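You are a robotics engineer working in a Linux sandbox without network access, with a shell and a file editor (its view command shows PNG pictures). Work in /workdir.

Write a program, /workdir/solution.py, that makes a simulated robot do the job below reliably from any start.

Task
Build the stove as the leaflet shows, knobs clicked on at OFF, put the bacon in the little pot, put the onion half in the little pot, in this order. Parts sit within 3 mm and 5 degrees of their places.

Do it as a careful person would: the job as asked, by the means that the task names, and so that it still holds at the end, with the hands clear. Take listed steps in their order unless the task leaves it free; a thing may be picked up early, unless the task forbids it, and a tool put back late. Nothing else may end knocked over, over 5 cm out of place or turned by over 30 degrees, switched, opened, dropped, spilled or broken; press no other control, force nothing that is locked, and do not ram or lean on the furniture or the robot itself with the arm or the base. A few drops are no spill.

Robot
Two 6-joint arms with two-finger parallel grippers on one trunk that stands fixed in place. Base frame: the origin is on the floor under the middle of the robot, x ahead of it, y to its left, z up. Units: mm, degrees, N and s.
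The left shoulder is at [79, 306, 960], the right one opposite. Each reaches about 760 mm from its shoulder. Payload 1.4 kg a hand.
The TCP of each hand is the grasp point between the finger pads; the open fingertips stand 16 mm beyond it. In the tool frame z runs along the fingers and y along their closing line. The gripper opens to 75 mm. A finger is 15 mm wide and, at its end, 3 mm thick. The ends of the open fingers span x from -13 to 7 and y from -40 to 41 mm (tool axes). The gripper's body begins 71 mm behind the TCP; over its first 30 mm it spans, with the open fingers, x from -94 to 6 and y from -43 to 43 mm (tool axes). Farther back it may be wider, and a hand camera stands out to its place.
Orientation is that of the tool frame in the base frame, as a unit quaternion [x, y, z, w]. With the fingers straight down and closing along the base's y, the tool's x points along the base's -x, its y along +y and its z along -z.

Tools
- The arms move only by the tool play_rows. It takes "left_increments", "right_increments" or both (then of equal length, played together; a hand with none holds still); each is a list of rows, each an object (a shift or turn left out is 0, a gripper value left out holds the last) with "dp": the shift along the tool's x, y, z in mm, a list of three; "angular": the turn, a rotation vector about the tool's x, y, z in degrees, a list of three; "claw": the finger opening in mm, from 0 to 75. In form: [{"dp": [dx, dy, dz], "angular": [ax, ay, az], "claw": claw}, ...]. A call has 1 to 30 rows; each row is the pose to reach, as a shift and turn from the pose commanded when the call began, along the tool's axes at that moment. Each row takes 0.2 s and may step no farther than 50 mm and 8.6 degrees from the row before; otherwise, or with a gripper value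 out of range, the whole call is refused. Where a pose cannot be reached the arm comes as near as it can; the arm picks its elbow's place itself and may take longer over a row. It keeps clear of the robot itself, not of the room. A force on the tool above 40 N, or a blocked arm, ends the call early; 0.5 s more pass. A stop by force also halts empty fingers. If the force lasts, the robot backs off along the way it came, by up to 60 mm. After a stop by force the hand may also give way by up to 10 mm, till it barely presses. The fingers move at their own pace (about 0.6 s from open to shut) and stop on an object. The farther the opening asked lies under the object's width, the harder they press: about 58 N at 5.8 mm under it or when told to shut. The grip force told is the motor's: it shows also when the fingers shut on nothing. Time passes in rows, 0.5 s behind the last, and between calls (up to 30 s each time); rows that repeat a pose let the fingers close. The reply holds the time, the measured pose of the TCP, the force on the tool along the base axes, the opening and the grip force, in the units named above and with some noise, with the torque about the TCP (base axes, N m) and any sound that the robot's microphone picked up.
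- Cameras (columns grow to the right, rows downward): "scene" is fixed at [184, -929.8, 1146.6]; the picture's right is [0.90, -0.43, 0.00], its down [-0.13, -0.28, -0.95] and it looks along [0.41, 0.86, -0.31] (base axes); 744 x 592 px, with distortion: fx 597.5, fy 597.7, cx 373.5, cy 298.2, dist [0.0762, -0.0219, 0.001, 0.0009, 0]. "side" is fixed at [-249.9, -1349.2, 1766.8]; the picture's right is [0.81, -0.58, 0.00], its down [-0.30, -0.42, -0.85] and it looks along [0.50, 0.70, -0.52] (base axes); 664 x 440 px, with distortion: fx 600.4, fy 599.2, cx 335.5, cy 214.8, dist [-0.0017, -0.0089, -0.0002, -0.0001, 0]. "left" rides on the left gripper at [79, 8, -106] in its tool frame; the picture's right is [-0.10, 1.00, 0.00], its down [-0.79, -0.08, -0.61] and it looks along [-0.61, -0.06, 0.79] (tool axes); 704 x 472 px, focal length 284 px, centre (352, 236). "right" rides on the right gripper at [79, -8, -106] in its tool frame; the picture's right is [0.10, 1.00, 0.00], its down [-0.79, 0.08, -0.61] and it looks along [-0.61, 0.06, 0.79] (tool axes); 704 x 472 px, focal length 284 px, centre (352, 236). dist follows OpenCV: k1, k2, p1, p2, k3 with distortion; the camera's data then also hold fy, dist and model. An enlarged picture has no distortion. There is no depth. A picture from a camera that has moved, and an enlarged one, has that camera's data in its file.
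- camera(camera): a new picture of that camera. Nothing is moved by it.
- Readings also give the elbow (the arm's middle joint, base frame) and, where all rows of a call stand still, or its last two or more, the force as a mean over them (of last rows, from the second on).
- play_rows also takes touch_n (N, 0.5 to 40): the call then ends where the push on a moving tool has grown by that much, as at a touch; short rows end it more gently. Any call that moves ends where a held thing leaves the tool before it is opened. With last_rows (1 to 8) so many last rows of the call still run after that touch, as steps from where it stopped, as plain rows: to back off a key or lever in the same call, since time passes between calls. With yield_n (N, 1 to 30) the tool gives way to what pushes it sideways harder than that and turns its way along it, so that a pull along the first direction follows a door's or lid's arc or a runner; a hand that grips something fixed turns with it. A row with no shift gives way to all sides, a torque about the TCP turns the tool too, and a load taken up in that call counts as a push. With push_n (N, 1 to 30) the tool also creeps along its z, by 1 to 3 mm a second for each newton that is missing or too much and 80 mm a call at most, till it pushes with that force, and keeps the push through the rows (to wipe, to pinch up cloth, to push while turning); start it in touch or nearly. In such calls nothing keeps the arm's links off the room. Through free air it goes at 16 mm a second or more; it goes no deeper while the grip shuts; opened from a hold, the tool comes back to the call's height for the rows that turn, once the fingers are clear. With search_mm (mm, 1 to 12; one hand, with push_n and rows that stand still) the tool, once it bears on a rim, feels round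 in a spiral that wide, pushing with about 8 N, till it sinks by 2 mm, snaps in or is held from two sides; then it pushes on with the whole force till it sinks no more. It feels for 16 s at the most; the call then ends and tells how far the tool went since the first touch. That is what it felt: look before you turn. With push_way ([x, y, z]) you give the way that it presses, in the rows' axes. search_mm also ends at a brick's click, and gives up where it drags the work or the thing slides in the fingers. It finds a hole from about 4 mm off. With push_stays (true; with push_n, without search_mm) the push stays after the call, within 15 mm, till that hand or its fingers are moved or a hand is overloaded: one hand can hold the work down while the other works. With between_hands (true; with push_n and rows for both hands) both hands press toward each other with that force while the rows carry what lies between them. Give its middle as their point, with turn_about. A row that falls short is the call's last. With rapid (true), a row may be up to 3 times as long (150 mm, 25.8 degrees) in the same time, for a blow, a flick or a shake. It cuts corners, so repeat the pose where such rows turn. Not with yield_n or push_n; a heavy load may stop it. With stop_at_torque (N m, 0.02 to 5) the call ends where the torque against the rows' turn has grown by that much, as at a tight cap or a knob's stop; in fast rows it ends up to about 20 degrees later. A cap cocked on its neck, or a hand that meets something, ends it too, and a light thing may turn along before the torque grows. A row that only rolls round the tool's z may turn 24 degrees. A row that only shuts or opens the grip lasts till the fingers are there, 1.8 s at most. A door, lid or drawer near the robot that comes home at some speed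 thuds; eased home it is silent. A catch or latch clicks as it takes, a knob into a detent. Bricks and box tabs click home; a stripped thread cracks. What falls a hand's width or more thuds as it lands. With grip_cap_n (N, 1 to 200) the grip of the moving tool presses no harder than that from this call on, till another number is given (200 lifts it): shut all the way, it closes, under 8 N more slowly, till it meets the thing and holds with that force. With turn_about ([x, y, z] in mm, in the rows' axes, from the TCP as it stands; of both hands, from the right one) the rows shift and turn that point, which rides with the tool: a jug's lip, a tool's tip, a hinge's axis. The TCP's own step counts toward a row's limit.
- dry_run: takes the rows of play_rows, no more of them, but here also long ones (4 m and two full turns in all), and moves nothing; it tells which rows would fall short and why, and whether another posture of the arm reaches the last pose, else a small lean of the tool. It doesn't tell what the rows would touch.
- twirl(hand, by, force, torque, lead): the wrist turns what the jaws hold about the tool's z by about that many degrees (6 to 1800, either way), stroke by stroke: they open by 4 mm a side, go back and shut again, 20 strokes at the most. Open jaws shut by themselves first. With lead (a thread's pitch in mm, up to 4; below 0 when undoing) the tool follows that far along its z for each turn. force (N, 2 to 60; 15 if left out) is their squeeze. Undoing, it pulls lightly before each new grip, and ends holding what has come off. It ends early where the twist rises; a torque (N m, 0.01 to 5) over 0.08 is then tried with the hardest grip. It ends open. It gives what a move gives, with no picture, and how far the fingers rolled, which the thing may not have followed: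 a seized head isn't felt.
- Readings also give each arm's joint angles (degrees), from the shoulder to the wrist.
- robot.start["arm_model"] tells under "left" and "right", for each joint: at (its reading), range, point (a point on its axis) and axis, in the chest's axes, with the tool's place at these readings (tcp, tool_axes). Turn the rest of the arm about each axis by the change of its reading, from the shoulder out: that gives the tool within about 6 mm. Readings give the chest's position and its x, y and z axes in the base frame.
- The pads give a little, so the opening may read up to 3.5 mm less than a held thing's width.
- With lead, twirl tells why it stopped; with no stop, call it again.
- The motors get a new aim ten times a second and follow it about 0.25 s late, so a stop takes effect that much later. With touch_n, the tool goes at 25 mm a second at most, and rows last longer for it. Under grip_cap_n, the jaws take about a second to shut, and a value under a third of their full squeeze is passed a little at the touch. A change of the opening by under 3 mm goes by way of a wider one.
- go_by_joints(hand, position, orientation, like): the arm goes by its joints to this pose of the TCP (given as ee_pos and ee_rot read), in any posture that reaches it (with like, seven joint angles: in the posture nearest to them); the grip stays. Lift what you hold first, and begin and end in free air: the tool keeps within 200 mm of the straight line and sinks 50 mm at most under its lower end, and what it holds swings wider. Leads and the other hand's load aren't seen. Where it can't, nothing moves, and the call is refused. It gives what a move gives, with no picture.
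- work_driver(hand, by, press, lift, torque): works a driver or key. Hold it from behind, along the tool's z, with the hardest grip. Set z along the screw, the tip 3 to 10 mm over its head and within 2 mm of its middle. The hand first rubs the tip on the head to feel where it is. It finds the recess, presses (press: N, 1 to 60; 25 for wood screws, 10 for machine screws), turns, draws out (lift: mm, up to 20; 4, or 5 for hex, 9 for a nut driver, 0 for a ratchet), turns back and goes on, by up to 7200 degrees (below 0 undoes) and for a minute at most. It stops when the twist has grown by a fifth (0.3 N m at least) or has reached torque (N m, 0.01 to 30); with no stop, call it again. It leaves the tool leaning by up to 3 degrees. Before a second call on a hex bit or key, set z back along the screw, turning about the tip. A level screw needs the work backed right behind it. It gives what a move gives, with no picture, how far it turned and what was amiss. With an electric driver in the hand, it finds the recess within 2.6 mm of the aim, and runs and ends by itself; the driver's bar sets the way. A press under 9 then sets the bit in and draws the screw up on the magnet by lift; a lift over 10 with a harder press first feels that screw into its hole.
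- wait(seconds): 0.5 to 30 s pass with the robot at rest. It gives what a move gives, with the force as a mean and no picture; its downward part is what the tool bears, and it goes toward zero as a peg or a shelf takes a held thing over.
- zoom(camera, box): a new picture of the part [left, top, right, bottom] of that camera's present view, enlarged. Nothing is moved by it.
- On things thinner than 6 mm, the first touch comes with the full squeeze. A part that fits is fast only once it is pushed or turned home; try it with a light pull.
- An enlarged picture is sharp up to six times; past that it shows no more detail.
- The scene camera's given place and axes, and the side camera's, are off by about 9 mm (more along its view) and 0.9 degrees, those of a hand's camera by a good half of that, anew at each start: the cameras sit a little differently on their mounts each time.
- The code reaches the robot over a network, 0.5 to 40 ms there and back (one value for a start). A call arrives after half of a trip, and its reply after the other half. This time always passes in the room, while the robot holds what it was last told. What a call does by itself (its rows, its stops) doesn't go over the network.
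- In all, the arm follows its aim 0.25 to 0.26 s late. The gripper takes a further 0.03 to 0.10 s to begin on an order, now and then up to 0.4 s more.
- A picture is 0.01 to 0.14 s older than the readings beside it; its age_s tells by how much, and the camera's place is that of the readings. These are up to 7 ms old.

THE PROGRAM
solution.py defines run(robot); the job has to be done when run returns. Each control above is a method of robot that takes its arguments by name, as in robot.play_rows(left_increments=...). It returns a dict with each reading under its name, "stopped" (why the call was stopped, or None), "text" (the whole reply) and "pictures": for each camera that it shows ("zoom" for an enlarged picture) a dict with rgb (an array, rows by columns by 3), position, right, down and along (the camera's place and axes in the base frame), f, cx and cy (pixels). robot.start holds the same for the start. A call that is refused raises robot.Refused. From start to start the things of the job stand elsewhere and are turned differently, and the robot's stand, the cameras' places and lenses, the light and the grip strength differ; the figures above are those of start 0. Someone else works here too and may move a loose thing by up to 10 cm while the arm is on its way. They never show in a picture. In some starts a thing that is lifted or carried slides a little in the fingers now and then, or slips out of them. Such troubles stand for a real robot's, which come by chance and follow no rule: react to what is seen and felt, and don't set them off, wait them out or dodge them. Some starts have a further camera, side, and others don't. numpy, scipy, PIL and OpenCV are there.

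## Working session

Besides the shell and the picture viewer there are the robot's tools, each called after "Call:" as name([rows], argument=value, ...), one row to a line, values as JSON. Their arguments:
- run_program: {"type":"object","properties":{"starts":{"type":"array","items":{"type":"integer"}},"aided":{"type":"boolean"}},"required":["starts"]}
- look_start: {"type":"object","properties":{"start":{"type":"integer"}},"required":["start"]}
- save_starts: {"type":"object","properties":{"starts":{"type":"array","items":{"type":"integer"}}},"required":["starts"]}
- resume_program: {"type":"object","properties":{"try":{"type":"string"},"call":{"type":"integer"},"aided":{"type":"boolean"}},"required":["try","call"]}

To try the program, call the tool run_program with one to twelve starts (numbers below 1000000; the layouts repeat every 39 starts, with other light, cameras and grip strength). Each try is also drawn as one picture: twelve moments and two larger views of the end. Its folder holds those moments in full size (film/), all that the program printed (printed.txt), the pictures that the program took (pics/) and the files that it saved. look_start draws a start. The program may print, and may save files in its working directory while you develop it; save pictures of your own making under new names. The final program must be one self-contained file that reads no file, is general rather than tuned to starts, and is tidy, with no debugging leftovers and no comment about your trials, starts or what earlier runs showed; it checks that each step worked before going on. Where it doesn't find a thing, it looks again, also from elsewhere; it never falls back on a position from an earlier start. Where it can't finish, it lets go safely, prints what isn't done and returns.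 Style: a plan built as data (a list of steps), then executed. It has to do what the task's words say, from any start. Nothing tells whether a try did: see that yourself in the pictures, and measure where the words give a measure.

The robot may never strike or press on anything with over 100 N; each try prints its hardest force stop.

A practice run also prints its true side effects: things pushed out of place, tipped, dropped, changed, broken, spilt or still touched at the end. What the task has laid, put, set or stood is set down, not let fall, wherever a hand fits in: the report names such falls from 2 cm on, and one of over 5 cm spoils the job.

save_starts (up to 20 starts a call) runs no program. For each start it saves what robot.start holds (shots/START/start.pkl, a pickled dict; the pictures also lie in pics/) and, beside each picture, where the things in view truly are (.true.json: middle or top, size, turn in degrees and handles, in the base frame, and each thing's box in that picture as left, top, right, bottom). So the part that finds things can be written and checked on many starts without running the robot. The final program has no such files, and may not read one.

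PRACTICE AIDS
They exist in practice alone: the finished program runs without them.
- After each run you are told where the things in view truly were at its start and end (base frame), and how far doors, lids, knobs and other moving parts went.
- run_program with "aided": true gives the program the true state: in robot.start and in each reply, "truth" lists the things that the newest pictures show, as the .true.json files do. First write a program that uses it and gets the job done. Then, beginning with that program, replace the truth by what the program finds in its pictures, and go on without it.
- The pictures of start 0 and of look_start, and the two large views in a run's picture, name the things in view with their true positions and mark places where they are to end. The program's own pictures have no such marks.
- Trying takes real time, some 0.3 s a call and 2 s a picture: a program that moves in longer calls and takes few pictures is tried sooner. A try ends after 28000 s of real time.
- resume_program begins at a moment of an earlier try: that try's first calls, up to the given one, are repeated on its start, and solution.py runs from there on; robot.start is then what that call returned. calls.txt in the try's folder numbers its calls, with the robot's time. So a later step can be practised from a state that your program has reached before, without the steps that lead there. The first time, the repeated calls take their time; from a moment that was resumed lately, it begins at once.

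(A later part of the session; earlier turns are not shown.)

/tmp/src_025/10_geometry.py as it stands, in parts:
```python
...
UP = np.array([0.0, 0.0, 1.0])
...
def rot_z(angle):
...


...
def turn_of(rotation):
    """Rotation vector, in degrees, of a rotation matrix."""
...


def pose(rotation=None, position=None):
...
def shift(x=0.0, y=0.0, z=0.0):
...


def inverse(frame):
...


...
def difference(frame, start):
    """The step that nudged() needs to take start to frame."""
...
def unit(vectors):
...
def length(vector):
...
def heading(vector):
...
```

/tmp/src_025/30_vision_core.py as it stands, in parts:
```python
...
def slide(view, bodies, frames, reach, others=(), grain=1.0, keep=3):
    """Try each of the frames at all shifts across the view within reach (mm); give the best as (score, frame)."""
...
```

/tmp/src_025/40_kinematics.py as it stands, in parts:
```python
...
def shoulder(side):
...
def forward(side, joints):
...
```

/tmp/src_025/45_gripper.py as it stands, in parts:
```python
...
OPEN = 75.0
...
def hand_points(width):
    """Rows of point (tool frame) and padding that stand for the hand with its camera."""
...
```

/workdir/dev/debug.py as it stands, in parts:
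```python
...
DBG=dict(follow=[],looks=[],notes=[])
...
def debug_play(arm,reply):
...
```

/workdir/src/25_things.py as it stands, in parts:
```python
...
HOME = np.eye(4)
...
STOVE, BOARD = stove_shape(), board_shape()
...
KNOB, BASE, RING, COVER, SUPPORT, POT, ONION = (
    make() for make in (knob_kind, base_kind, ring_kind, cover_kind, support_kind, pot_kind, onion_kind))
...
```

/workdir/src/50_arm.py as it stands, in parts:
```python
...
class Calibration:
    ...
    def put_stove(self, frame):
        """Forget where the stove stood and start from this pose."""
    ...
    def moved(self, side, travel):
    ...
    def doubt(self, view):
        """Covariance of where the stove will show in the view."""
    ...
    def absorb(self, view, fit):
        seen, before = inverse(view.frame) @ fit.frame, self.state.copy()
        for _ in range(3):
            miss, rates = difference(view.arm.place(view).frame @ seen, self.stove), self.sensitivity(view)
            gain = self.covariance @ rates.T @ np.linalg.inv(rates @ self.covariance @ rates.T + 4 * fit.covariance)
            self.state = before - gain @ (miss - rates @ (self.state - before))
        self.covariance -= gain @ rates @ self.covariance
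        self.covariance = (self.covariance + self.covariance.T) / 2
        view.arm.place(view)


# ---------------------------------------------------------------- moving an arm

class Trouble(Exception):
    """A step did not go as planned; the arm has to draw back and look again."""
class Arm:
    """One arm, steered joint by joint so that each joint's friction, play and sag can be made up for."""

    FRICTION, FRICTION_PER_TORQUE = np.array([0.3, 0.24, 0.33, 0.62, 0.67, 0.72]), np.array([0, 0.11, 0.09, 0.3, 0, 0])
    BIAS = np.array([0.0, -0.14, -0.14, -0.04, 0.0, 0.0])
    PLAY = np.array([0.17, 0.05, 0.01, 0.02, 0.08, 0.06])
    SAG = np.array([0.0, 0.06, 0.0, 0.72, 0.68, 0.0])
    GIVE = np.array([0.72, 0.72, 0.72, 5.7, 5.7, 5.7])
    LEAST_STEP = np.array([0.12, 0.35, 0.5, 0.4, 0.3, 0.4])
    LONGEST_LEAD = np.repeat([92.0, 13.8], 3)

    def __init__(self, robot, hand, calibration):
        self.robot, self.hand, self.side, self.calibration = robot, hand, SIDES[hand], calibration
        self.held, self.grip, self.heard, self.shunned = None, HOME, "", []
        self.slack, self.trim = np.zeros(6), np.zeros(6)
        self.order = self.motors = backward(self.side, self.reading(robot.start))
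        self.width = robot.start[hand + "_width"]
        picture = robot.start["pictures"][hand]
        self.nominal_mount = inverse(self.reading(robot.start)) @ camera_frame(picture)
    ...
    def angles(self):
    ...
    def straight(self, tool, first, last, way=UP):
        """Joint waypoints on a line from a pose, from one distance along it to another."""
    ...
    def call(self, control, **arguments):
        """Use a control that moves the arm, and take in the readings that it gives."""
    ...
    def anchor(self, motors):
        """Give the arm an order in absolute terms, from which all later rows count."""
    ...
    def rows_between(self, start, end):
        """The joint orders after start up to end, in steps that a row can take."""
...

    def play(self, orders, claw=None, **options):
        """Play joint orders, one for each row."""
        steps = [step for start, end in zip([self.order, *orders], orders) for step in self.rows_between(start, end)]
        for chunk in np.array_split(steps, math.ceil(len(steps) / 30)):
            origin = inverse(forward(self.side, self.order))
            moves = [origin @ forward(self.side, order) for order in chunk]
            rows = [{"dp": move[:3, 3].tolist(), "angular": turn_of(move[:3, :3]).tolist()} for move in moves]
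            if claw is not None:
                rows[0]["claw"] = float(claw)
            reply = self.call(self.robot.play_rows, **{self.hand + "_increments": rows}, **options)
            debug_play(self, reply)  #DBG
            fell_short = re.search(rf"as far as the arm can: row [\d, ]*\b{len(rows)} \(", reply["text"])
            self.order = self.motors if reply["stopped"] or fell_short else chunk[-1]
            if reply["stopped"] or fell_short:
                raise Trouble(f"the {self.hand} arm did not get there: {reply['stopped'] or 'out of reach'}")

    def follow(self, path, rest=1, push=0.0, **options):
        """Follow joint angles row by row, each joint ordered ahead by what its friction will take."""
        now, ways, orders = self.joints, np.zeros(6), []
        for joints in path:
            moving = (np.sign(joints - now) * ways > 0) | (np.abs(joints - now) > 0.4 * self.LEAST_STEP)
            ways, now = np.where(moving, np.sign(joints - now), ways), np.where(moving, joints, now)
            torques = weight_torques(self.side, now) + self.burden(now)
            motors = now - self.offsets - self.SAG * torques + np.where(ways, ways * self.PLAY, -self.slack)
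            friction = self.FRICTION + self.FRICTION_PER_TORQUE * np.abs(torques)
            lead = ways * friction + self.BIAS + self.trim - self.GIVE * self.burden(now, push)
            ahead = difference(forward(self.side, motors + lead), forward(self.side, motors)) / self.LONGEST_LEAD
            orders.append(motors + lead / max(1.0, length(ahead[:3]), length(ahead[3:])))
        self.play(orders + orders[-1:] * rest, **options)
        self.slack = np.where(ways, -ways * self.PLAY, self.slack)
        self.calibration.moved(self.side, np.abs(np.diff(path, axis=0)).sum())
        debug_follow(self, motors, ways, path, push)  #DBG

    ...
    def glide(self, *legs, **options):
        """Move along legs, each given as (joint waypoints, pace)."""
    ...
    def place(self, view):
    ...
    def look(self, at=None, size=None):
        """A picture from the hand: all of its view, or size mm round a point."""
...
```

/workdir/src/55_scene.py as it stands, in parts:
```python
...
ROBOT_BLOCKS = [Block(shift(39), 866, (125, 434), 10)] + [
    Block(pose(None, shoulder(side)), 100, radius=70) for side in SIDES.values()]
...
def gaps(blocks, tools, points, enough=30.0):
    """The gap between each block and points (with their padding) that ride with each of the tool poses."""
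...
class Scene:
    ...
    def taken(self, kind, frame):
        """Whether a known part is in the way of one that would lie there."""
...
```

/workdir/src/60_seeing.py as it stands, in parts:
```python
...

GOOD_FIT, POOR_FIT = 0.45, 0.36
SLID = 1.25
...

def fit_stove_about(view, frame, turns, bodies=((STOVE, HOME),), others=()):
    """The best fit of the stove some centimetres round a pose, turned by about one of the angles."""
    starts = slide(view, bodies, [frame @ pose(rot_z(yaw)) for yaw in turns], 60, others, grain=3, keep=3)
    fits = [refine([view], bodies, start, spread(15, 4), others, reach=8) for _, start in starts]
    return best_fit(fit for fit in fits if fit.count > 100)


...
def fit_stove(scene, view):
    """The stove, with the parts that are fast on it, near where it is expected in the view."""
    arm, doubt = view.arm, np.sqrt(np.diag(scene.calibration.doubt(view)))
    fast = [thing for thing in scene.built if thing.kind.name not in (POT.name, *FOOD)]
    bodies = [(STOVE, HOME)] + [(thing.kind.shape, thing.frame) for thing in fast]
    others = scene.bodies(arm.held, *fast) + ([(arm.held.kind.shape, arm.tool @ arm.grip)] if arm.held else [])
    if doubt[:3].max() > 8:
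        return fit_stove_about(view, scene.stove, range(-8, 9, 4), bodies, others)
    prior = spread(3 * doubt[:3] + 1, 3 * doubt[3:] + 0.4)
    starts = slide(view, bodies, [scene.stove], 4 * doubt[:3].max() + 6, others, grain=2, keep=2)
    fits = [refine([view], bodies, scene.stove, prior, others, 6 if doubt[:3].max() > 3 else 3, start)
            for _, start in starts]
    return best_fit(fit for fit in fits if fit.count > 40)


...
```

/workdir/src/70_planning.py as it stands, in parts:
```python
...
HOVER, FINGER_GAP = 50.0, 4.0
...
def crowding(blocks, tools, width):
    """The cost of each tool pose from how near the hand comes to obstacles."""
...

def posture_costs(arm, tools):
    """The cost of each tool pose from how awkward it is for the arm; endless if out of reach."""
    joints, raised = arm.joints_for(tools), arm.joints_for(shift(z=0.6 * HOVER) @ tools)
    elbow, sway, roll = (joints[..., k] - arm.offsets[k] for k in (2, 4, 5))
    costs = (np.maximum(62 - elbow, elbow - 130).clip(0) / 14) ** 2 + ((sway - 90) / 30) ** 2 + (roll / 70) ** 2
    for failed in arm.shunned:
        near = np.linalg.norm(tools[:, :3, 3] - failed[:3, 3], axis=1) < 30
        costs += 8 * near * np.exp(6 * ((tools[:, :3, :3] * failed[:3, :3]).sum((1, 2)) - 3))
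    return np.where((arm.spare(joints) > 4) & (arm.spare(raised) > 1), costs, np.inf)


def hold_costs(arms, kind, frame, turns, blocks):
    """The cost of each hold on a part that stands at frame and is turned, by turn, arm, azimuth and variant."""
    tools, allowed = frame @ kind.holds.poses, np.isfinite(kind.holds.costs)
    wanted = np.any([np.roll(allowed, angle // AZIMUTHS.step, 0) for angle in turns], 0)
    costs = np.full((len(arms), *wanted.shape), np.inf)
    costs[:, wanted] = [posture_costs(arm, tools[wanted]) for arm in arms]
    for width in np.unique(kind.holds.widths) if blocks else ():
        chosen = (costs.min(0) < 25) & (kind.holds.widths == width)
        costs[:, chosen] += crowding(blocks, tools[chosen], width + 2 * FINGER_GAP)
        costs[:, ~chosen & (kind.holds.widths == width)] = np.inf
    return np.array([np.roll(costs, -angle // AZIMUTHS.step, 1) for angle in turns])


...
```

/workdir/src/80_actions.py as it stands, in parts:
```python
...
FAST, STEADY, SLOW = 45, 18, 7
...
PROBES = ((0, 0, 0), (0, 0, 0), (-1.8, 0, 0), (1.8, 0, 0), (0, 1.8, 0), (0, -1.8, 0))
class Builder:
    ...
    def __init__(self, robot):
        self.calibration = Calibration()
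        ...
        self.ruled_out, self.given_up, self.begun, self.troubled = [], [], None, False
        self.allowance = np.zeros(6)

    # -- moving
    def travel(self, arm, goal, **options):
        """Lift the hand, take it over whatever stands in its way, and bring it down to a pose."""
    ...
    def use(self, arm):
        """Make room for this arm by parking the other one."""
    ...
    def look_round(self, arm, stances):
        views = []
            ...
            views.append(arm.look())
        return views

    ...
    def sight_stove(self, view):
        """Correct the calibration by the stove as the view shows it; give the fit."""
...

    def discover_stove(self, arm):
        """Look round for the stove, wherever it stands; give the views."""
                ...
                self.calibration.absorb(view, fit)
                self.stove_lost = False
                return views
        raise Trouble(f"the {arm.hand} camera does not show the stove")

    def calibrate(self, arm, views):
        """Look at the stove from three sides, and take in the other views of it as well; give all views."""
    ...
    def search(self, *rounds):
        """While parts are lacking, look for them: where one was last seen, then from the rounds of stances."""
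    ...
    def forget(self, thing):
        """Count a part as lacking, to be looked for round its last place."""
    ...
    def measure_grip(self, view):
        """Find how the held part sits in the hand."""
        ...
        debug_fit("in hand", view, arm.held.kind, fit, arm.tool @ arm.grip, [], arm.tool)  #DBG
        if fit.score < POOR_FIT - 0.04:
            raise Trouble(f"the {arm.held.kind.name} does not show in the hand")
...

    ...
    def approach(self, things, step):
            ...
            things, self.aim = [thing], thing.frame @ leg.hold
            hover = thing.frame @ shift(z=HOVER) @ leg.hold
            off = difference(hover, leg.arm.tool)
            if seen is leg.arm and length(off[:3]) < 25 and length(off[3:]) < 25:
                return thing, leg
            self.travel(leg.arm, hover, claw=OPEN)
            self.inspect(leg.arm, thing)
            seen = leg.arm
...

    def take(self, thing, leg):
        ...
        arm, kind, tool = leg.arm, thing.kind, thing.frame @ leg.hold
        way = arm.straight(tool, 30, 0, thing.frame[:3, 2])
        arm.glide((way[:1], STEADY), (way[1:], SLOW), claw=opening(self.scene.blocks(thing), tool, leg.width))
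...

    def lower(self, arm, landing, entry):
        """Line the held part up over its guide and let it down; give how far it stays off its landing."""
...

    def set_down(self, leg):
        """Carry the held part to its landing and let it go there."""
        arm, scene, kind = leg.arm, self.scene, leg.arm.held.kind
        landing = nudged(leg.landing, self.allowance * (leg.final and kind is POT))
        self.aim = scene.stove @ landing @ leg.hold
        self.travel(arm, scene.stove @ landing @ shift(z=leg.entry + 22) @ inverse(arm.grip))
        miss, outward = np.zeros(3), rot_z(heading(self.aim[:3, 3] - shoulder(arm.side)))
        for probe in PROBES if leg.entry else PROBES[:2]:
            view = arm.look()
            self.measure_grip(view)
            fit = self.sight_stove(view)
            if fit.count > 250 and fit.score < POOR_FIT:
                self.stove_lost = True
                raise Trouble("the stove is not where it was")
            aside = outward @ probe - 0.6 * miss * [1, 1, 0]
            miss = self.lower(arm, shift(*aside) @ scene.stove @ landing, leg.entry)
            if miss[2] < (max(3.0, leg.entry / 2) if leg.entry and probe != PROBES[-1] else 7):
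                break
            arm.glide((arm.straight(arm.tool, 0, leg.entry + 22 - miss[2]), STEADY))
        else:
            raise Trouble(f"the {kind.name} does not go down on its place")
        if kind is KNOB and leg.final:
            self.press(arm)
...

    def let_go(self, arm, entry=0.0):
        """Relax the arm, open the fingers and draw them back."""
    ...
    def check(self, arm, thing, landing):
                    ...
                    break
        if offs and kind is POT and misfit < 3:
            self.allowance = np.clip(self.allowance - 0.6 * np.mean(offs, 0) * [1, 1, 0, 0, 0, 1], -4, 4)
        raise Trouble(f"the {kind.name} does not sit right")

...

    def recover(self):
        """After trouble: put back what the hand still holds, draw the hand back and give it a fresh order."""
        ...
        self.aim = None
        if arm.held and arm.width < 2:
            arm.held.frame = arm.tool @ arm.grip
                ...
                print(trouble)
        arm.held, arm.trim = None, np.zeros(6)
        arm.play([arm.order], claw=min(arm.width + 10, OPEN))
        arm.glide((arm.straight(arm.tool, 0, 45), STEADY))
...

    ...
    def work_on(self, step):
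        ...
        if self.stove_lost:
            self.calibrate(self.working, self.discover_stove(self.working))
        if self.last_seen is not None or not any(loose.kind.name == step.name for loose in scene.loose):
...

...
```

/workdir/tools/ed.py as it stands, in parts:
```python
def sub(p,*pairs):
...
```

```bash
cd /workdir/tools && export OMP_NUM_THREADS=1 OPENBLAS_NUM_THREADS=1; python - <<'E'
from ed import sub
sub('50_arm.py',
(("    def play(self, orders","    def follow(self"),'''    def send(self, orders, claw, **options):
        """Send joint orders as the rows of one call; give why it was stopped, if it was."""
        moves = [inverse(forward(self.side, self.order)) @ forward(self.side, order) for order in orders]
        rows = [{"dp": move[:3, 3].tolist(), "angular": turn_of(move[:3, :3]).tolist()} for move in moves]
        if claw is not None:
            rows[0]["claw"] = float(claw)
        reply = self.call(self.robot.play_rows, **{self.hand + "_increments": rows}, **options)
        debug_play(self, reply)  #DBG
        if fell_short := re.search(r"as far as the arm can: row (\\d+)", reply["text"]):
            self.order = [self.order, *orders][int(fell_short[1]) - 1]
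            self.anchor(self.order)
            return "out of reach"
        self.order = self.motors if reply["stopped"] else orders[-1]
        return reply["stopped"]

    def play(self, orders, claw=None, **options):
        """Play joint orders, one for each row.

        An arm that merely rests behind its last order may be called blocked. That drops the order, and with it
        the pull that bears the load, so it is given again at once.
        """
        steps = [step for start, end in zip([self.order, *orders], orders) for step in self.rows_between(start, end)]
        for chunk in np.array_split(steps, math.ceil(len(steps) / 30)):
            stopped = self.send(chunk, claw, **options)
            if stopped and "blocked" in stopped and self.lead_share(chunk[-1], self.motors) < 1.25:
                stopped = self.send(chunk[-1:], None, rapid=True)
            if stopped:
                raise Trouble(f"the {self.hand} arm did not get there: {stopped}")

    def lead_share(self, order, motors):
        """How far an order lies ahead of the motors, as a share of the most that the controller takes."""
        ahead = difference(forward(self.side, order), forward(self.side, motors))
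        return max(length(ahead[:3]) / 92, length(ahead[3:]) / 13.8)

'''),
("""            ahead = difference(forward(self.side, motors + lead), forward(self.side, motors)) / self.LONGEST_LEAD
            orders.append(motors + lead / max(1.0, length(ahead[:3]), length(ahead[3:])))
""","""            orders.append(motors + lead / max(1.0, self.lead_share(motors + lead, motors)))
"""),
("""    LONGEST_LEAD = np.repeat([92.0, 13.8], 3)
""",""))
sub('50_arm.py',("""if stopped and "blocked" in stopped and self.lead_share""","""if stopped and f"row {len(chunk)} " in stopped and "blocked" in stopped and self.lead_share"""))
sub('50_arm.py',("""            if stopped and f"row {len(chunk)} " in stopped and "blocked" in stopped and self.lead_share(chunk[-1], self.motors) < 1.25:
""","""            if re.search(rf"row {len(chunk)} .*blocked", stopped or "") and self.lead_share(chunk[-1], self.motors) < 1.25:
"""))
sub('70_planning.py',
("""def posture_costs(arm, tools):""",'''def way_in(tools):
    """The steepest direction along the pads, from which the fingers come down round a part."""
    return unit(UP - tools[..., :3, 1] * tools[..., 2:3, 1])


def posture_costs(arm, tools):'''),
("""        costs[:, chosen] += crowding(blocks, tools[chosen], width + 2 * FINGER_GAP)
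""","""        near, opened = tools[chosen], width + 2 * FINGER_GAP
        near[:, :3, 3] += 30 * way_in(near)
        costs[:, chosen] += np.maximum(crowding(blocks, tools[chosen], opened), crowding(ROBOT_BLOCKS, near, opened))
"""))
sub('60_seeing.py',
("""def fit_stove_about(view, frame, turns, bodies=((STOVE, HOME),), others=()):
    \"\"\"The best fit of the stove some centimetres round a pose, turned by about one of the angles.\"\"\"
    starts = slide(view, bodies, [frame @ pose(rot_z(yaw)) for yaw in turns], 60, others, grain=3, keep=3)""",
"""def fit_stove_about(view, frame, turns, reach=60, bodies=((STOVE, HOME),), others=()):
    \"\"\"The best fit of the stove within reach (mm) of a pose, turned by about one of the angles.\"\"\"
    starts = slide(view, bodies, [frame @ pose(rot_z(yaw)) for yaw in turns], reach, others, grain=3, keep=3)"""),
("""    if doubt[:3].max() > 8:
        return fit_stove_about(view, scene.stove, range(-8, 9, 4), bodies, others)""",
"""    if doubt[:3].max() > 80:
        return fit_stove_about(view, scene.stove, range(-32, 33, 4), 130, bodies, others)
    if doubt[:3].max() > 8:
        return fit_stove_about(view, scene.stove, range(-8, 9, 4), 60, bodies, others)"""))
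sub('80_actions.py',
("""        self.allowance = np.zeros(6)
""",""),
("""        if offs and kind is POT and misfit < 3:
            self.allowance = np.clip(self.allowance - 0.6 * np.mean(offs, 0) * [1, 1, 0, 0, 0, 1], -4, 4)
""",""),
("""    def discover_stove(self, arm):""",'''    def track_stove(self, view):
        """Sight the stove while at work on it. If it is in plain view but does not fit, it has been moved."""
        fit = self.sight_stove(view)
        if fit.count > 250 and fit.score < NO_FIT:
            self.stove_lost = True
            raise Trouble("the stove is not where it was")

    def regain_stove(self):
        """Look for the stove round its last place."""
        self.calibration.put_stove(self.scene.stove)
        self.calibrate(self.working, [])
        if self.calibration.covariance[0, 0] > 50 ** 2:
            self.working = self.look_over(next(arm for arm in self.arms if arm is not self.working))
            raise Trouble("the stove does not show")
        self.stove_lost = False

    def discover_stove(self, arm):'''),
("""                self.stove_lost = False
                return views""","""                return views"""),
("""            self.working = self.look_over(next(arm for arm in self.arms if arm is not self.working))
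""","""            self.use(next(arm for arm in self.arms if arm is not self.working))
"""),
("            self.calibrate(self.working, self.discover_stove(self.working))","            self.regain_stove()"),
("fit.score < POOR_FIT - 0.04:","fit.score < NO_FIT:"),
("""            hover = thing.frame @ shift(z=HOVER) @ leg.hold
""","""            hover = shift(z=HOVER) @ self.aim
"""),
("""            self.travel(leg.arm, hover, claw=OPEN)
""","""            roomy = gaps(ROBOT_BLOCKS, hover[None], hand_points(OPEN)).min() > 8
            self.travel(leg.arm, hover, claw=OPEN if roomy else leg.width + 2 * FINGER_GAP)
"""),
("arm.straight(tool, 30, 0, thing.frame[:3, 2])","arm.straight(tool, 30, 0, way_in(tool))"),
(("    def set_down(self, leg):","        if kind is KNOB and leg.final"),'''    def set_down(self, leg):
        """Carry the held part to its landing and let it go there."""
        arm, scene, kind = leg.arm, self.scene, leg.arm.held.kind
        self.aim = scene.stove @ leg.landing @ leg.hold
        self.travel(arm, scene.stove @ leg.landing @ shift(z=leg.entry + 22) @ inverse(arm.grip))
        miss, outward = np.zeros(3), rot_z(heading(self.aim[:3, 3] - shoulder(arm.side)))
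        probes = PROBES if leg.entry else PROBES[:1] * 3
        for number, probe in enumerate(probes, 1):
            view = arm.look()
            self.measure_grip(view)
            self.track_stove(view)
            aside = outward @ probe - 0.6 * miss * [1, 1, 0]
            miss = self.lower(arm, shift(*aside) @ scene.stove @ leg.landing, leg.entry)
            on_guide = miss[2] > max(3.0, leg.entry / 2) and leg.entry > 0
            off_centre = length((aside + miss)[:2]) > 1.6 and kind is POT and leg.final
            if miss[2] < 7 and (number == len(probes) or not (on_guide or off_centre)):
                break
            arm.glide((arm.straight(arm.tool, 0, leg.entry + 22 - miss[2]), STEADY))
        else:
            raise Trouble(f"the {kind.name} does not go down on its place")
'''),
("""                view = arm.look()
            self.sight_stove(view)""","""                view = arm.look()
            self.track_stove(view)"""),
(("        if arm.held and arm.width < 2:","        arm.held, arm.trim = None, np.zeros(6)\n        arm.play"),'''        for _ in range(3):
            if arm.held and arm.width < 2:
                arm.held.frame = arm.tool @ arm.grip
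                self.forget(arm.held)
                arm.held = None
            try:
                if arm.held:
                    self.put_back(arm)
            except Trouble as trouble:
                print(trouble)
'''),
("    def recover(self):",'''    def put_back(self, arm):
        """Set the held part down where it was taken."""
        arm.glide((arm.straight(arm.tool, 0, 15), SLOW))
        self.travel(arm, shift(z=25) @ arm.held.frame @ inverse(arm.grip))
        self.lower(arm, arm.held.frame, 0.0)
        self.let_go(arm)

    def recover(self):'''))
sub('60_seeing.py',("GOOD_FIT, POOR_FIT = 0.45, 0.36","GOOD_FIT, POOR_FIT, NO_FIT = 0.45, 0.36, 0.29"))
E
cd ..; python tools/build.py; sed -n '/def recover/,/def persist/p' src/80_actions.py; awk 'length>120{print FILENAME":"FNR": "length}' src/*.py | head -40
```

```text
2161 lines
    def recover(self):
        """After trouble: put back what the hand still holds, draw the hand back and give it a fresh order."""
        arm = self.working
        if self.aim is not None:
            arm.shunned.append(self.aim)
        self.aim = None
        for _ in range(3):
            if arm.held and arm.width < 2:
                arm.held.frame = arm.tool @ arm.grip
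                self.forget(arm.held)
                arm.held = None
            try:
                if arm.held:
                    self.put_back(arm)
            except Trouble as trouble:
                print(trouble)
        arm.held, arm.trim = None, np.zeros(6)
        arm.play([arm.order], claw=min(arm.width + 10, OPEN))
        arm.glide((arm.straight(arm.tool, 0, 45), STEADY))
        arm.anchor(arm.motors)

    def persist(self, action, *arguments):
src/25_things.py:80: 122
src/25_things.py:146: 123
src/35_colours.py:74: 122
src/50_arm.py:51: 123
src/50_arm.py:205: 123
src/50_arm.py:240: 123
src/55_scene.py:79: 122
src/60_seeing.py:76: 121
src/60_seeing.py:168: 184
src/80_actions.py:146: 121
src/80_actions.py:249: 237
src/80_actions.py:279: 127
src/80_actions.py:316: 130
```

```bash
cd /workdir; ls; ls src tools dev; wc -l src/*.py solution.py
```

```text
dev
pics
runs
shots
solution.py
src
start0
tools
view
dev:
__pycache__
armerr.pkl
ba.py
debug.py
exp.py
finger.pkl
kin.py
load.py
par1.pkl
par2.pkl
par3.pkl
shapes0.py
t2.py
t_arm.py
t_ba.py
t_ba2.py
t_ba3.py
t_bac.py
t_band.py
t_bias.py
t_blk2.py
t_block.py
t_board.py
t_cal2.py
t_calls.py
t_cand.py
t_check.py
t_col.py
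t_col2.py
t_dry.py
t_find.py
t_fing.py
t_fit.py
t_fits.py
t_follow.py
t_gamma.py
t_hand.py
t_inhand.py
t_j3.py
t_lead.py
t_nom.py
t_plan.py
t_pot.py
t_pot2.py
t_pot3.py
t_reg.py
t_reg2.py
t_show.py
t_still.py
t_survey.py
t_sv.py
t_trans.py
t_view.py
t_x.py
t_yaw.py
x_dry.py
x_fine.py
x_probe.py
x_survey.py

src:
00_head.py
10_geometry.py
20_shapes_core.py
25_things.py
30_vision_core.py
35_colours.py
40_kinematics.py
45_gripper.py
50_arm.py
55_scene.py
60_seeing.py
70_planning.py
80_actions.py
90_run.py

tools:
acc.py
build.py
dbg.sh
ed.py
land.py
lay.py
mont.py
plot.py
stat.py
    13 src/00_head.py
    95 src/10_geometry.py
   134 src/20_shapes_core.py
   162 src/25_things.py
   190 src/30_vision_core.py
    93 src/35_colours.py
    79 src/40_kinematics.py
    61 src/45_gripper.py
   322 src/50_arm.py
   147 src/55_scene.py
   171 src/60_seeing.py
   131 src/70_planning.py
   474 src/80_actions.py
    33 src/90_run.py
  2161 solution.py
  4266 total
```

```bash
cd /workdir; cat src/50_arm.py
```

```text
# ---------------------------------------------------------------- where the arms truly are

class Calibration:
    """A Kalman filter for the stove's place and for all that the motors' readings leave out.

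    Each arm has 24 numbers: joint offsets, its footing, its tool's fitting, and offsets that hold for the
    present posture alone. Every sight of the stove corrects them, and the stove's top defines the level.
    """

    LASTING = [1, 1, 1, 3.5, 2.8, 2.8] + [6, 5, 2, 0.3, 1.0, 0.3] + [0.5, 0.5, 0.5, 0.2, 0.2, 0.15]
    PASSING = np.array([0.07, 0.06, 0.06, 0.1, 0.1, 0.09])
    STOVE_DOUBT = np.array([100.0, 100.0, 10.0, 20.0])

    def __init__(self):
        self.state = np.zeros(52)
        self.covariance = np.diag(np.r_[self.STOVE_DOUBT, np.tile(np.r_[self.LASTING, self.PASSING], 2)] ** 2)

    @staticmethod
    def share(side):
        return slice(4, 28) if side > 0 else slice(28, 52)

    def errors(self, side):
        return self.state[self.share(side)].reshape(4, 6)

    @property
    def stove(self):
        return pose(rot_z(self.state[3]), self.state[:3])

    def put_stove(self, frame):
        """Forget where the stove stood and start from this pose."""
        self.state[:4] = *frame[:3, 3], yaw_of(frame)
        self.covariance[:4] = self.covariance[:, :4] = 0
        self.covariance[:4, :4] = np.diag(self.STOVE_DOUBT ** 2)

    def moved(self, side, travel):
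        kept = 0.95 * math.exp(-travel / 25)
        passing = slice(self.share(side).stop - 6, self.share(side).stop)
        self.state[passing] *= kept
        self.covariance[passing] *= kept
        self.covariance[:, passing] *= kept
        self.covariance[passing, passing] += (1 - kept ** 2) * np.diag(self.PASSING ** 2)

    def sensitivity(self, view):
        """How the stove's pose as the view places it, less its estimate, changes with each number."""
        arm, point = view.arm, self.state[:3]
        joints = view.angles + arm.offsets
        tool, by_joints = arm.pose_of(joints), jacobian(arm.side, joints, point)
        result = np.zeros((6, 52))
        result[[0, 1, 2, 5], [0, 1, 2, 3]] = -1
        result[:, self.share(arm.side)] = np.hstack(
            [by_joints, lever(np.eye(3), point - shoulder(arm.side)), lever(tool[:3, :3], point - tool[:3, 3]), by_joints])
        return result

    def doubt(self, view):
        """Covariance of where the stove will show in the view."""
        rates = self.sensitivity(view)
        return rates @ self.covariance @ rates.T

    def absorb(self, view, fit):
        seen, before = inverse(view.frame) @ fit.frame, self.state.copy()
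        for _ in range(3):
            miss, rates = difference(view.arm.place(view).frame @ seen, self.stove), self.sensitivity(view)
            gain = self.covariance @ rates.T @ np.linalg.inv(rates @ self.covariance @ rates.T + 4 * fit.covariance)
            self.state = before - gain @ (miss - rates @ (self.state - before))
        self.covariance -= gain @ rates @ self.covariance
        self.covariance = (self.covariance + self.covariance.T) / 2
        view.arm.place(view)


# ---------------------------------------------------------------- moving an arm

class Trouble(Exception):
    """A step did not go as planned; the arm has to draw back and look again."""


class Arm:
    """One arm, steered joint by joint so that each joint's friction, play and sag can be made up for."""

    FRICTION, FRICTION_PER_TORQUE = np.array([0.3, 0.24, 0.33, 0.62, 0.67, 0.72]), np.array([0, 0.11, 0.09, 0.3, 0, 0])
    BIAS = np.array([0.0, -0.14, -0.14, -0.04, 0.0, 0.0])
    PLAY = np.array([0.17, 0.05, 0.01, 0.02, 0.08, 0.06])
    SAG = np.array([0.0, 0.06, 0.0, 0.72, 0.68, 0.0])
    GIVE = np.array([0.72, 0.72, 0.72, 5.7, 5.7, 5.7])
    LEAST_STEP = np.array([0.12, 0.35, 0.5, 0.4, 0.3, 0.4])

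    def __init__(self, robot, hand, calibration):
        self.robot, self.hand, self.side, self.calibration = robot, hand, SIDES[hand], calibration
        self.held, self.grip, self.heard, self.shunned = None, HOME, "", []
        self.slack, self.trim = np.zeros(6), np.zeros(6)
        self.order = self.motors = backward(self.side, self.reading(robot.start))
        self.width = robot.start[hand + "_width"]
        picture = robot.start["pictures"][hand]
        self.nominal_mount = inverse(self.reading(robot.start)) @ camera_frame(picture)
        self.mount_score, self.mount = camera_mount(picture, self.nominal_mount, self.width)

    def reading(self, reply):
        return pose(Rotation.from_quat(reply[self.hand + "_ee_rot"]).as_matrix(), reply[self.hand + "_ee_pos"])

    def turned_to(self, motors):
        self.slack = np.clip(self.slack - (motors - self.motors), -self.PLAY, self.PLAY)
        self.motors = motors

    @property
    def offsets(self):
        errors = self.calibration.errors(self.side)
        return errors[0] + errors[3]

    def burden(self, joints, push=0.0):
        """Torques from the held part's weight, and from pushing it down with so many newtons."""
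        weight = self.held.kind.weight if self.held else 0.0
        return (weight - push) * load_torques(self.side, joints, self.grip[:3, 3])

    @property
    def angles(self):
        return self.motors + self.slack + self.SAG * (weight_torques(self.side, self.motors) + self.burden(self.motors))

    @property
    def joints(self):
        return self.angles + self.offsets

    @property
    def tool(self):
        return self.pose_of(self.joints)

    def ends(self):
        errors, foot = self.calibration.errors(self.side), pose(None, shoulder(self.side))
        return nudged(foot, errors[1]) @ inverse(foot), nudged(HOME, errors[2])

    def pose_of(self, joints):
        footing, fitting = self.ends()
        return footing @ forward(self.side, joints) @ fitting

    def joints_for(self, tools):
        footing, fitting = self.ends()
        return backward(self.side, inverse(footing) @ tools @ inverse(fitting))

    def spare(self, joints):
        return spare_travel(joints - self.offsets)

    def nearly(self, tool, pivot=None, least_bend=25):
        """Joints for a pose, with the tool leant outward, about itself or a pivot, by as much as it takes to reach."""
        about = shift(*tool[:3, 3] if pivot is None else pivot)
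        axis = np.cross(unit((about[:3, 3] - shoulder(self.side)) * [1, 1, 0]), UP)
        angles = np.linspace(0, 35 if pivot is None else 50, 350)
        leans = np.tile(HOME, (len(angles), 1, 1))
        leans[:, :3, :3] = Rotation.from_rotvec(np.outer(angles, axis), True).as_matrix()
        joints = self.joints_for(about @ leans @ inverse(about) @ tool) - self.offsets
        lacking = np.maximum(STRETCHED + least_bend - joints[:, 2], 0) + np.maximum(joints[:, 3] - HIGHEST[3], 0)
        return np.clip(joints[np.argmin(lacking)], LOWEST, HIGHEST) + self.offsets

    def stance(self, azimuth, distance, height, tilt, twist, pivot=None):
        """Joints for an easy pose given from the shoulder, with angles counted away from the other arm.

        To see a pivot that lies far away, the hand leans about it and backs off till the view is steep enough.
        """
        place = shoulder(self.side) * [1, 1, 0] + rot_z(self.side * azimuth) @ [distance, 0, height]
        tool = pose(pointing(self.side * (azimuth + twist), tilt), place)
        if pivot is None:
            return self.nearly(tool, None, 36)

        def sight(joints):
            return carry(self.pose_of(joints), self.mount[:3, 3]) - pivot

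        return min((self.nearly(shift(z=back) @ tool, pivot, 36) for back in range(0, 201, 25)),
                   key=lambda joints: length(sight(joints)) / 900 - unit(sight(joints))[2])

    def straight(self, tool, first, last, way=UP):
        """Joint waypoints on a line from a pose, from one distance along it to another."""
        distances = np.linspace(first, last, 2 + int(abs(last - first) / 15))
        return [self.nearly(shift(*way * distance) @ tool) for distance in distances]

    def aimed(self, point, target):
        """Joints that bring a point of the tool to a target by the shoulder and the wrist alone."""
        joints, used = self.joints, [1, 3, 4]
        for _ in range(3):
            now = carry(self.pose_of(joints), point)
            joints[used] += np.linalg.solve(jacobian(self.side, joints, now)[:3, used], target - now)
        return joints

    def blend(self, motors, tool):
        """Take in a reading of the joints and one of the tool's pose."""
        rates = jacobian(self.side, motors, tool[:3, 3])
        miss = difference(tool, forward(self.side, motors))
        self.turned_to(motors + np.linalg.solve(rates.T @ rates + np.eye(6), rates.T @ miss))

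    def call(self, control, **arguments):
        """Use a control that moves the arm, and take in the readings that it gives."""
        try:
            reply = control(**arguments)
        except self.robot.Refused as refusal:
            raise Trouble(f"the {self.hand} arm cannot move: {refusal}") from refusal
        before = self.motors
        self.blend(np.delete(reply[self.hand + "_joint angles"], 2), self.reading(reply))
        self.calibration.moved(self.side, np.abs(self.motors - before).sum())
        self.width = reply[self.hand + "_width"]
        self.heard += str(reply.get("heard", ""))
        self.reply = reply  #DBG
        return reply

    def anchor(self, motors):
        """Give the arm an order in absolute terms, from which all later rows count."""
        motors = np.clip(motors, LOWEST, HIGHEST)
        tool = forward(self.side, motors)
        reply = self.call(self.robot.go_by_joints, hand=self.hand, like=np.insert(motors, 2, 0.0).tolist(),
                          position=tool[:3, 3].tolist(), orientation=Rotation.from_matrix(tool[:3, :3]).as_quat().tolist())
        self.order = self.motors if reply["stopped"] else motors

    def rows_between(self, start, end):
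        """The joint orders after start up to end, in steps that a row can take."""
        step = difference(forward(self.side, end), forward(self.side, start))
        if length(step[:3]) < 49.5 and length(step[3:]) < 8.5:
            return [end]
        middle = (start + end) / 2
        return self.rows_between(start, middle) + self.rows_between(middle, end)

    def send(self, orders, claw, **options):
        """Send joint orders as the rows of one call; give why it was stopped, if it was."""
        moves = [inverse(forward(self.side, self.order)) @ forward(self.side, order) for order in orders]
        rows = [{"dp": move[:3, 3].tolist(), "angular": turn_of(move[:3, :3]).tolist()} for move in moves]
        if claw is not None:
            rows[0]["claw"] = float(claw)
        reply = self.call(self.robot.play_rows, **{self.hand + "_increments": rows}, **options)
        debug_play(self, reply)  #DBG
        if fell_short := re.search(r"as far as the arm can: row (\d+)", reply["text"]):
            self.order = [self.order, *orders][int(fell_short[1]) - 1]
            self.anchor(self.order)
            return "out of reach"
        self.order = self.motors if reply["stopped"] else orders[-1]
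        return reply["stopped"]

    def play(self, orders, claw=None, **options):
        """Play joint orders, one for each row.

        An arm that merely rests behind its last order may be called blocked. That drops the order, and with it
        the pull that bears the load, so it is given again at once.
        """
        steps = [step for start, end in zip([self.order, *orders], orders) for step in self.rows_between(start, end)]
        for chunk in np.array_split(steps, math.ceil(len(steps) / 30)):
            stopped = self.send(chunk, claw, **options)
            if re.search(rf"row {len(chunk)} .*blocked", stopped or "") and self.lead_share(chunk[-1], self.motors) < 1.25:
                stopped = self.send(chunk[-1:], None, rapid=True)
            if stopped:
                raise Trouble(f"the {self.hand} arm did not get there: {stopped}")

    def lead_share(self, order, motors):
        """How far an order lies ahead of the motors, as a share of the most that the controller takes."""
        ahead = difference(forward(self.side, order), forward(self.side, motors))
        return max(length(ahead[:3]) / 92, length(ahead[3:]) / 13.8)

    def follow(self, path, rest=1, push=0.0, **options):
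        """Follow joint angles row by row, each joint ordered ahead by what its friction will take."""
        now, ways, orders = self.joints, np.zeros(6), []
        for joints in path:
            moving = (np.sign(joints - now) * ways > 0) | (np.abs(joints - now) > 0.4 * self.LEAST_STEP)
            ways, now = np.where(moving, np.sign(joints - now), ways), np.where(moving, joints, now)
            torques = weight_torques(self.side, now) + self.burden(now)
            motors = now - self.offsets - self.SAG * torques + np.where(ways, ways * self.PLAY, -self.slack)
            friction = self.FRICTION + self.FRICTION_PER_TORQUE * np.abs(torques)
            lead = ways * friction + self.BIAS + self.trim - self.GIVE * self.burden(now, push)
            orders.append(motors + lead / max(1.0, self.lead_share(motors + lead, motors)))
        self.play(orders + orders[-1:] * rest, **options)
        self.slack = np.where(ways, -ways * self.PLAY, self.slack)
        self.calibration.moved(self.side, np.abs(np.diff(path, axis=0)).sum())
        debug_follow(self, motors, ways, path, push)  #DBG

    def correct(self, joints):
        """Make a small move in free air; what the joints stay behind is added to the next orders."""
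        asked = np.abs(joints - self.joints) > 0.4 * self.LEAST_STEP
        self.follow([joints])
        behind = np.clip((joints - self.joints) * asked, -2, 2)
        self.trim = self.trim + 0.8 * (behind - np.clip(behind, -0.12, 0.12))

    def timed(self, waypoints, pace):
        """Rows along joint waypoints at pace mm a row, starting and ending gently.

        The nearer the elbow is to its stretch, the slower it has to turn, or it swings past its reading.
        """
        dense = np.vstack([np.linspace(a, b, 2 + int(np.abs(b - a).max() / 3), endpoint=False)
                           for a, b in zip(waypoints, waypoints[1:])] + [waypoints[-1]])
        tools = [forward(self.side, joints) for joints in dense]
        steps = np.array([difference(a, b) for a, b in zip(tools[1:], tools)])
        steps = np.maximum(np.linalg.norm(steps[:, :3], axis=1), 5.8 * np.linalg.norm(steps[:, 3:], axis=1))
        for_elbow = np.abs(np.diff(300 / np.maximum(dense[:, 2] - STRETCHED, 8)))
        rows = np.r_[0, np.cumsum(np.maximum(steps / pace, for_elbow) + 1e-6)]
        speeds = np.arange(math.ceil(rows[-1] + 1.5)) + 0.5
        speeds = np.minimum(np.minimum(speeds, speeds[::-1]) / 1.8, 1)
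        marks = np.cumsum(speeds) / speeds.sum() * rows[-1]
        marks = np.r_[marks, np.full(3 * (dense[-1, 2] < 40), rows[-1])]
        return list(np.stack([np.interp(marks, rows, column) for column in dense.T], 1))

    def glide(self, *legs, **options):
        """Move along legs, each given as (joint waypoints, pace)."""
        path = [self.joints]
        for waypoints, pace in legs:
            path += self.timed([path[-1], *waypoints], pace)
        self.follow(path[1:], **options)

    def place(self, view):
        view.frame = self.pose_of(view.angles + self.offsets) @ self.mount
        return view

    def look(self, at=None, size=None):
        """A picture from the hand: all of its view, or size mm round a point."""
        if size is None:
            reply = self.robot.camera(camera=self.hand)
        else:
            lens = self.robot.start["pictures"][self.hand]
            whole = np.array(lens["rgb"].shape[1::-1])
            local = carry(inverse(self.tool @ self.mount), at)
            half = whole / 2 * np.clip(lens["f"] * size / max(local[2], 1.0) / whole[1], 1 / 6, 1)
            middle = np.clip(local[:2] / max(local[2], 1.0) * lens["f"] + whole / 2, half, whole - half)
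            box = np.r_[middle - half, middle + half].round().astype(int).tolist()
            reply = self.robot.zoom(camera=self.hand, box=box)
        picture = reply["pictures"][self.hand if size is None else "zoom"]
        self.blend(self.motors, camera_frame(picture) @ inverse(self.nominal_mount))
        view = View(picture)
        view.arm, view.angles = self, self.angles
        view.blind = gripper_mask(self.place(view), self.tool, self.width)
        debug_look(self, view, picture, reply)  #DBG
        return view
```

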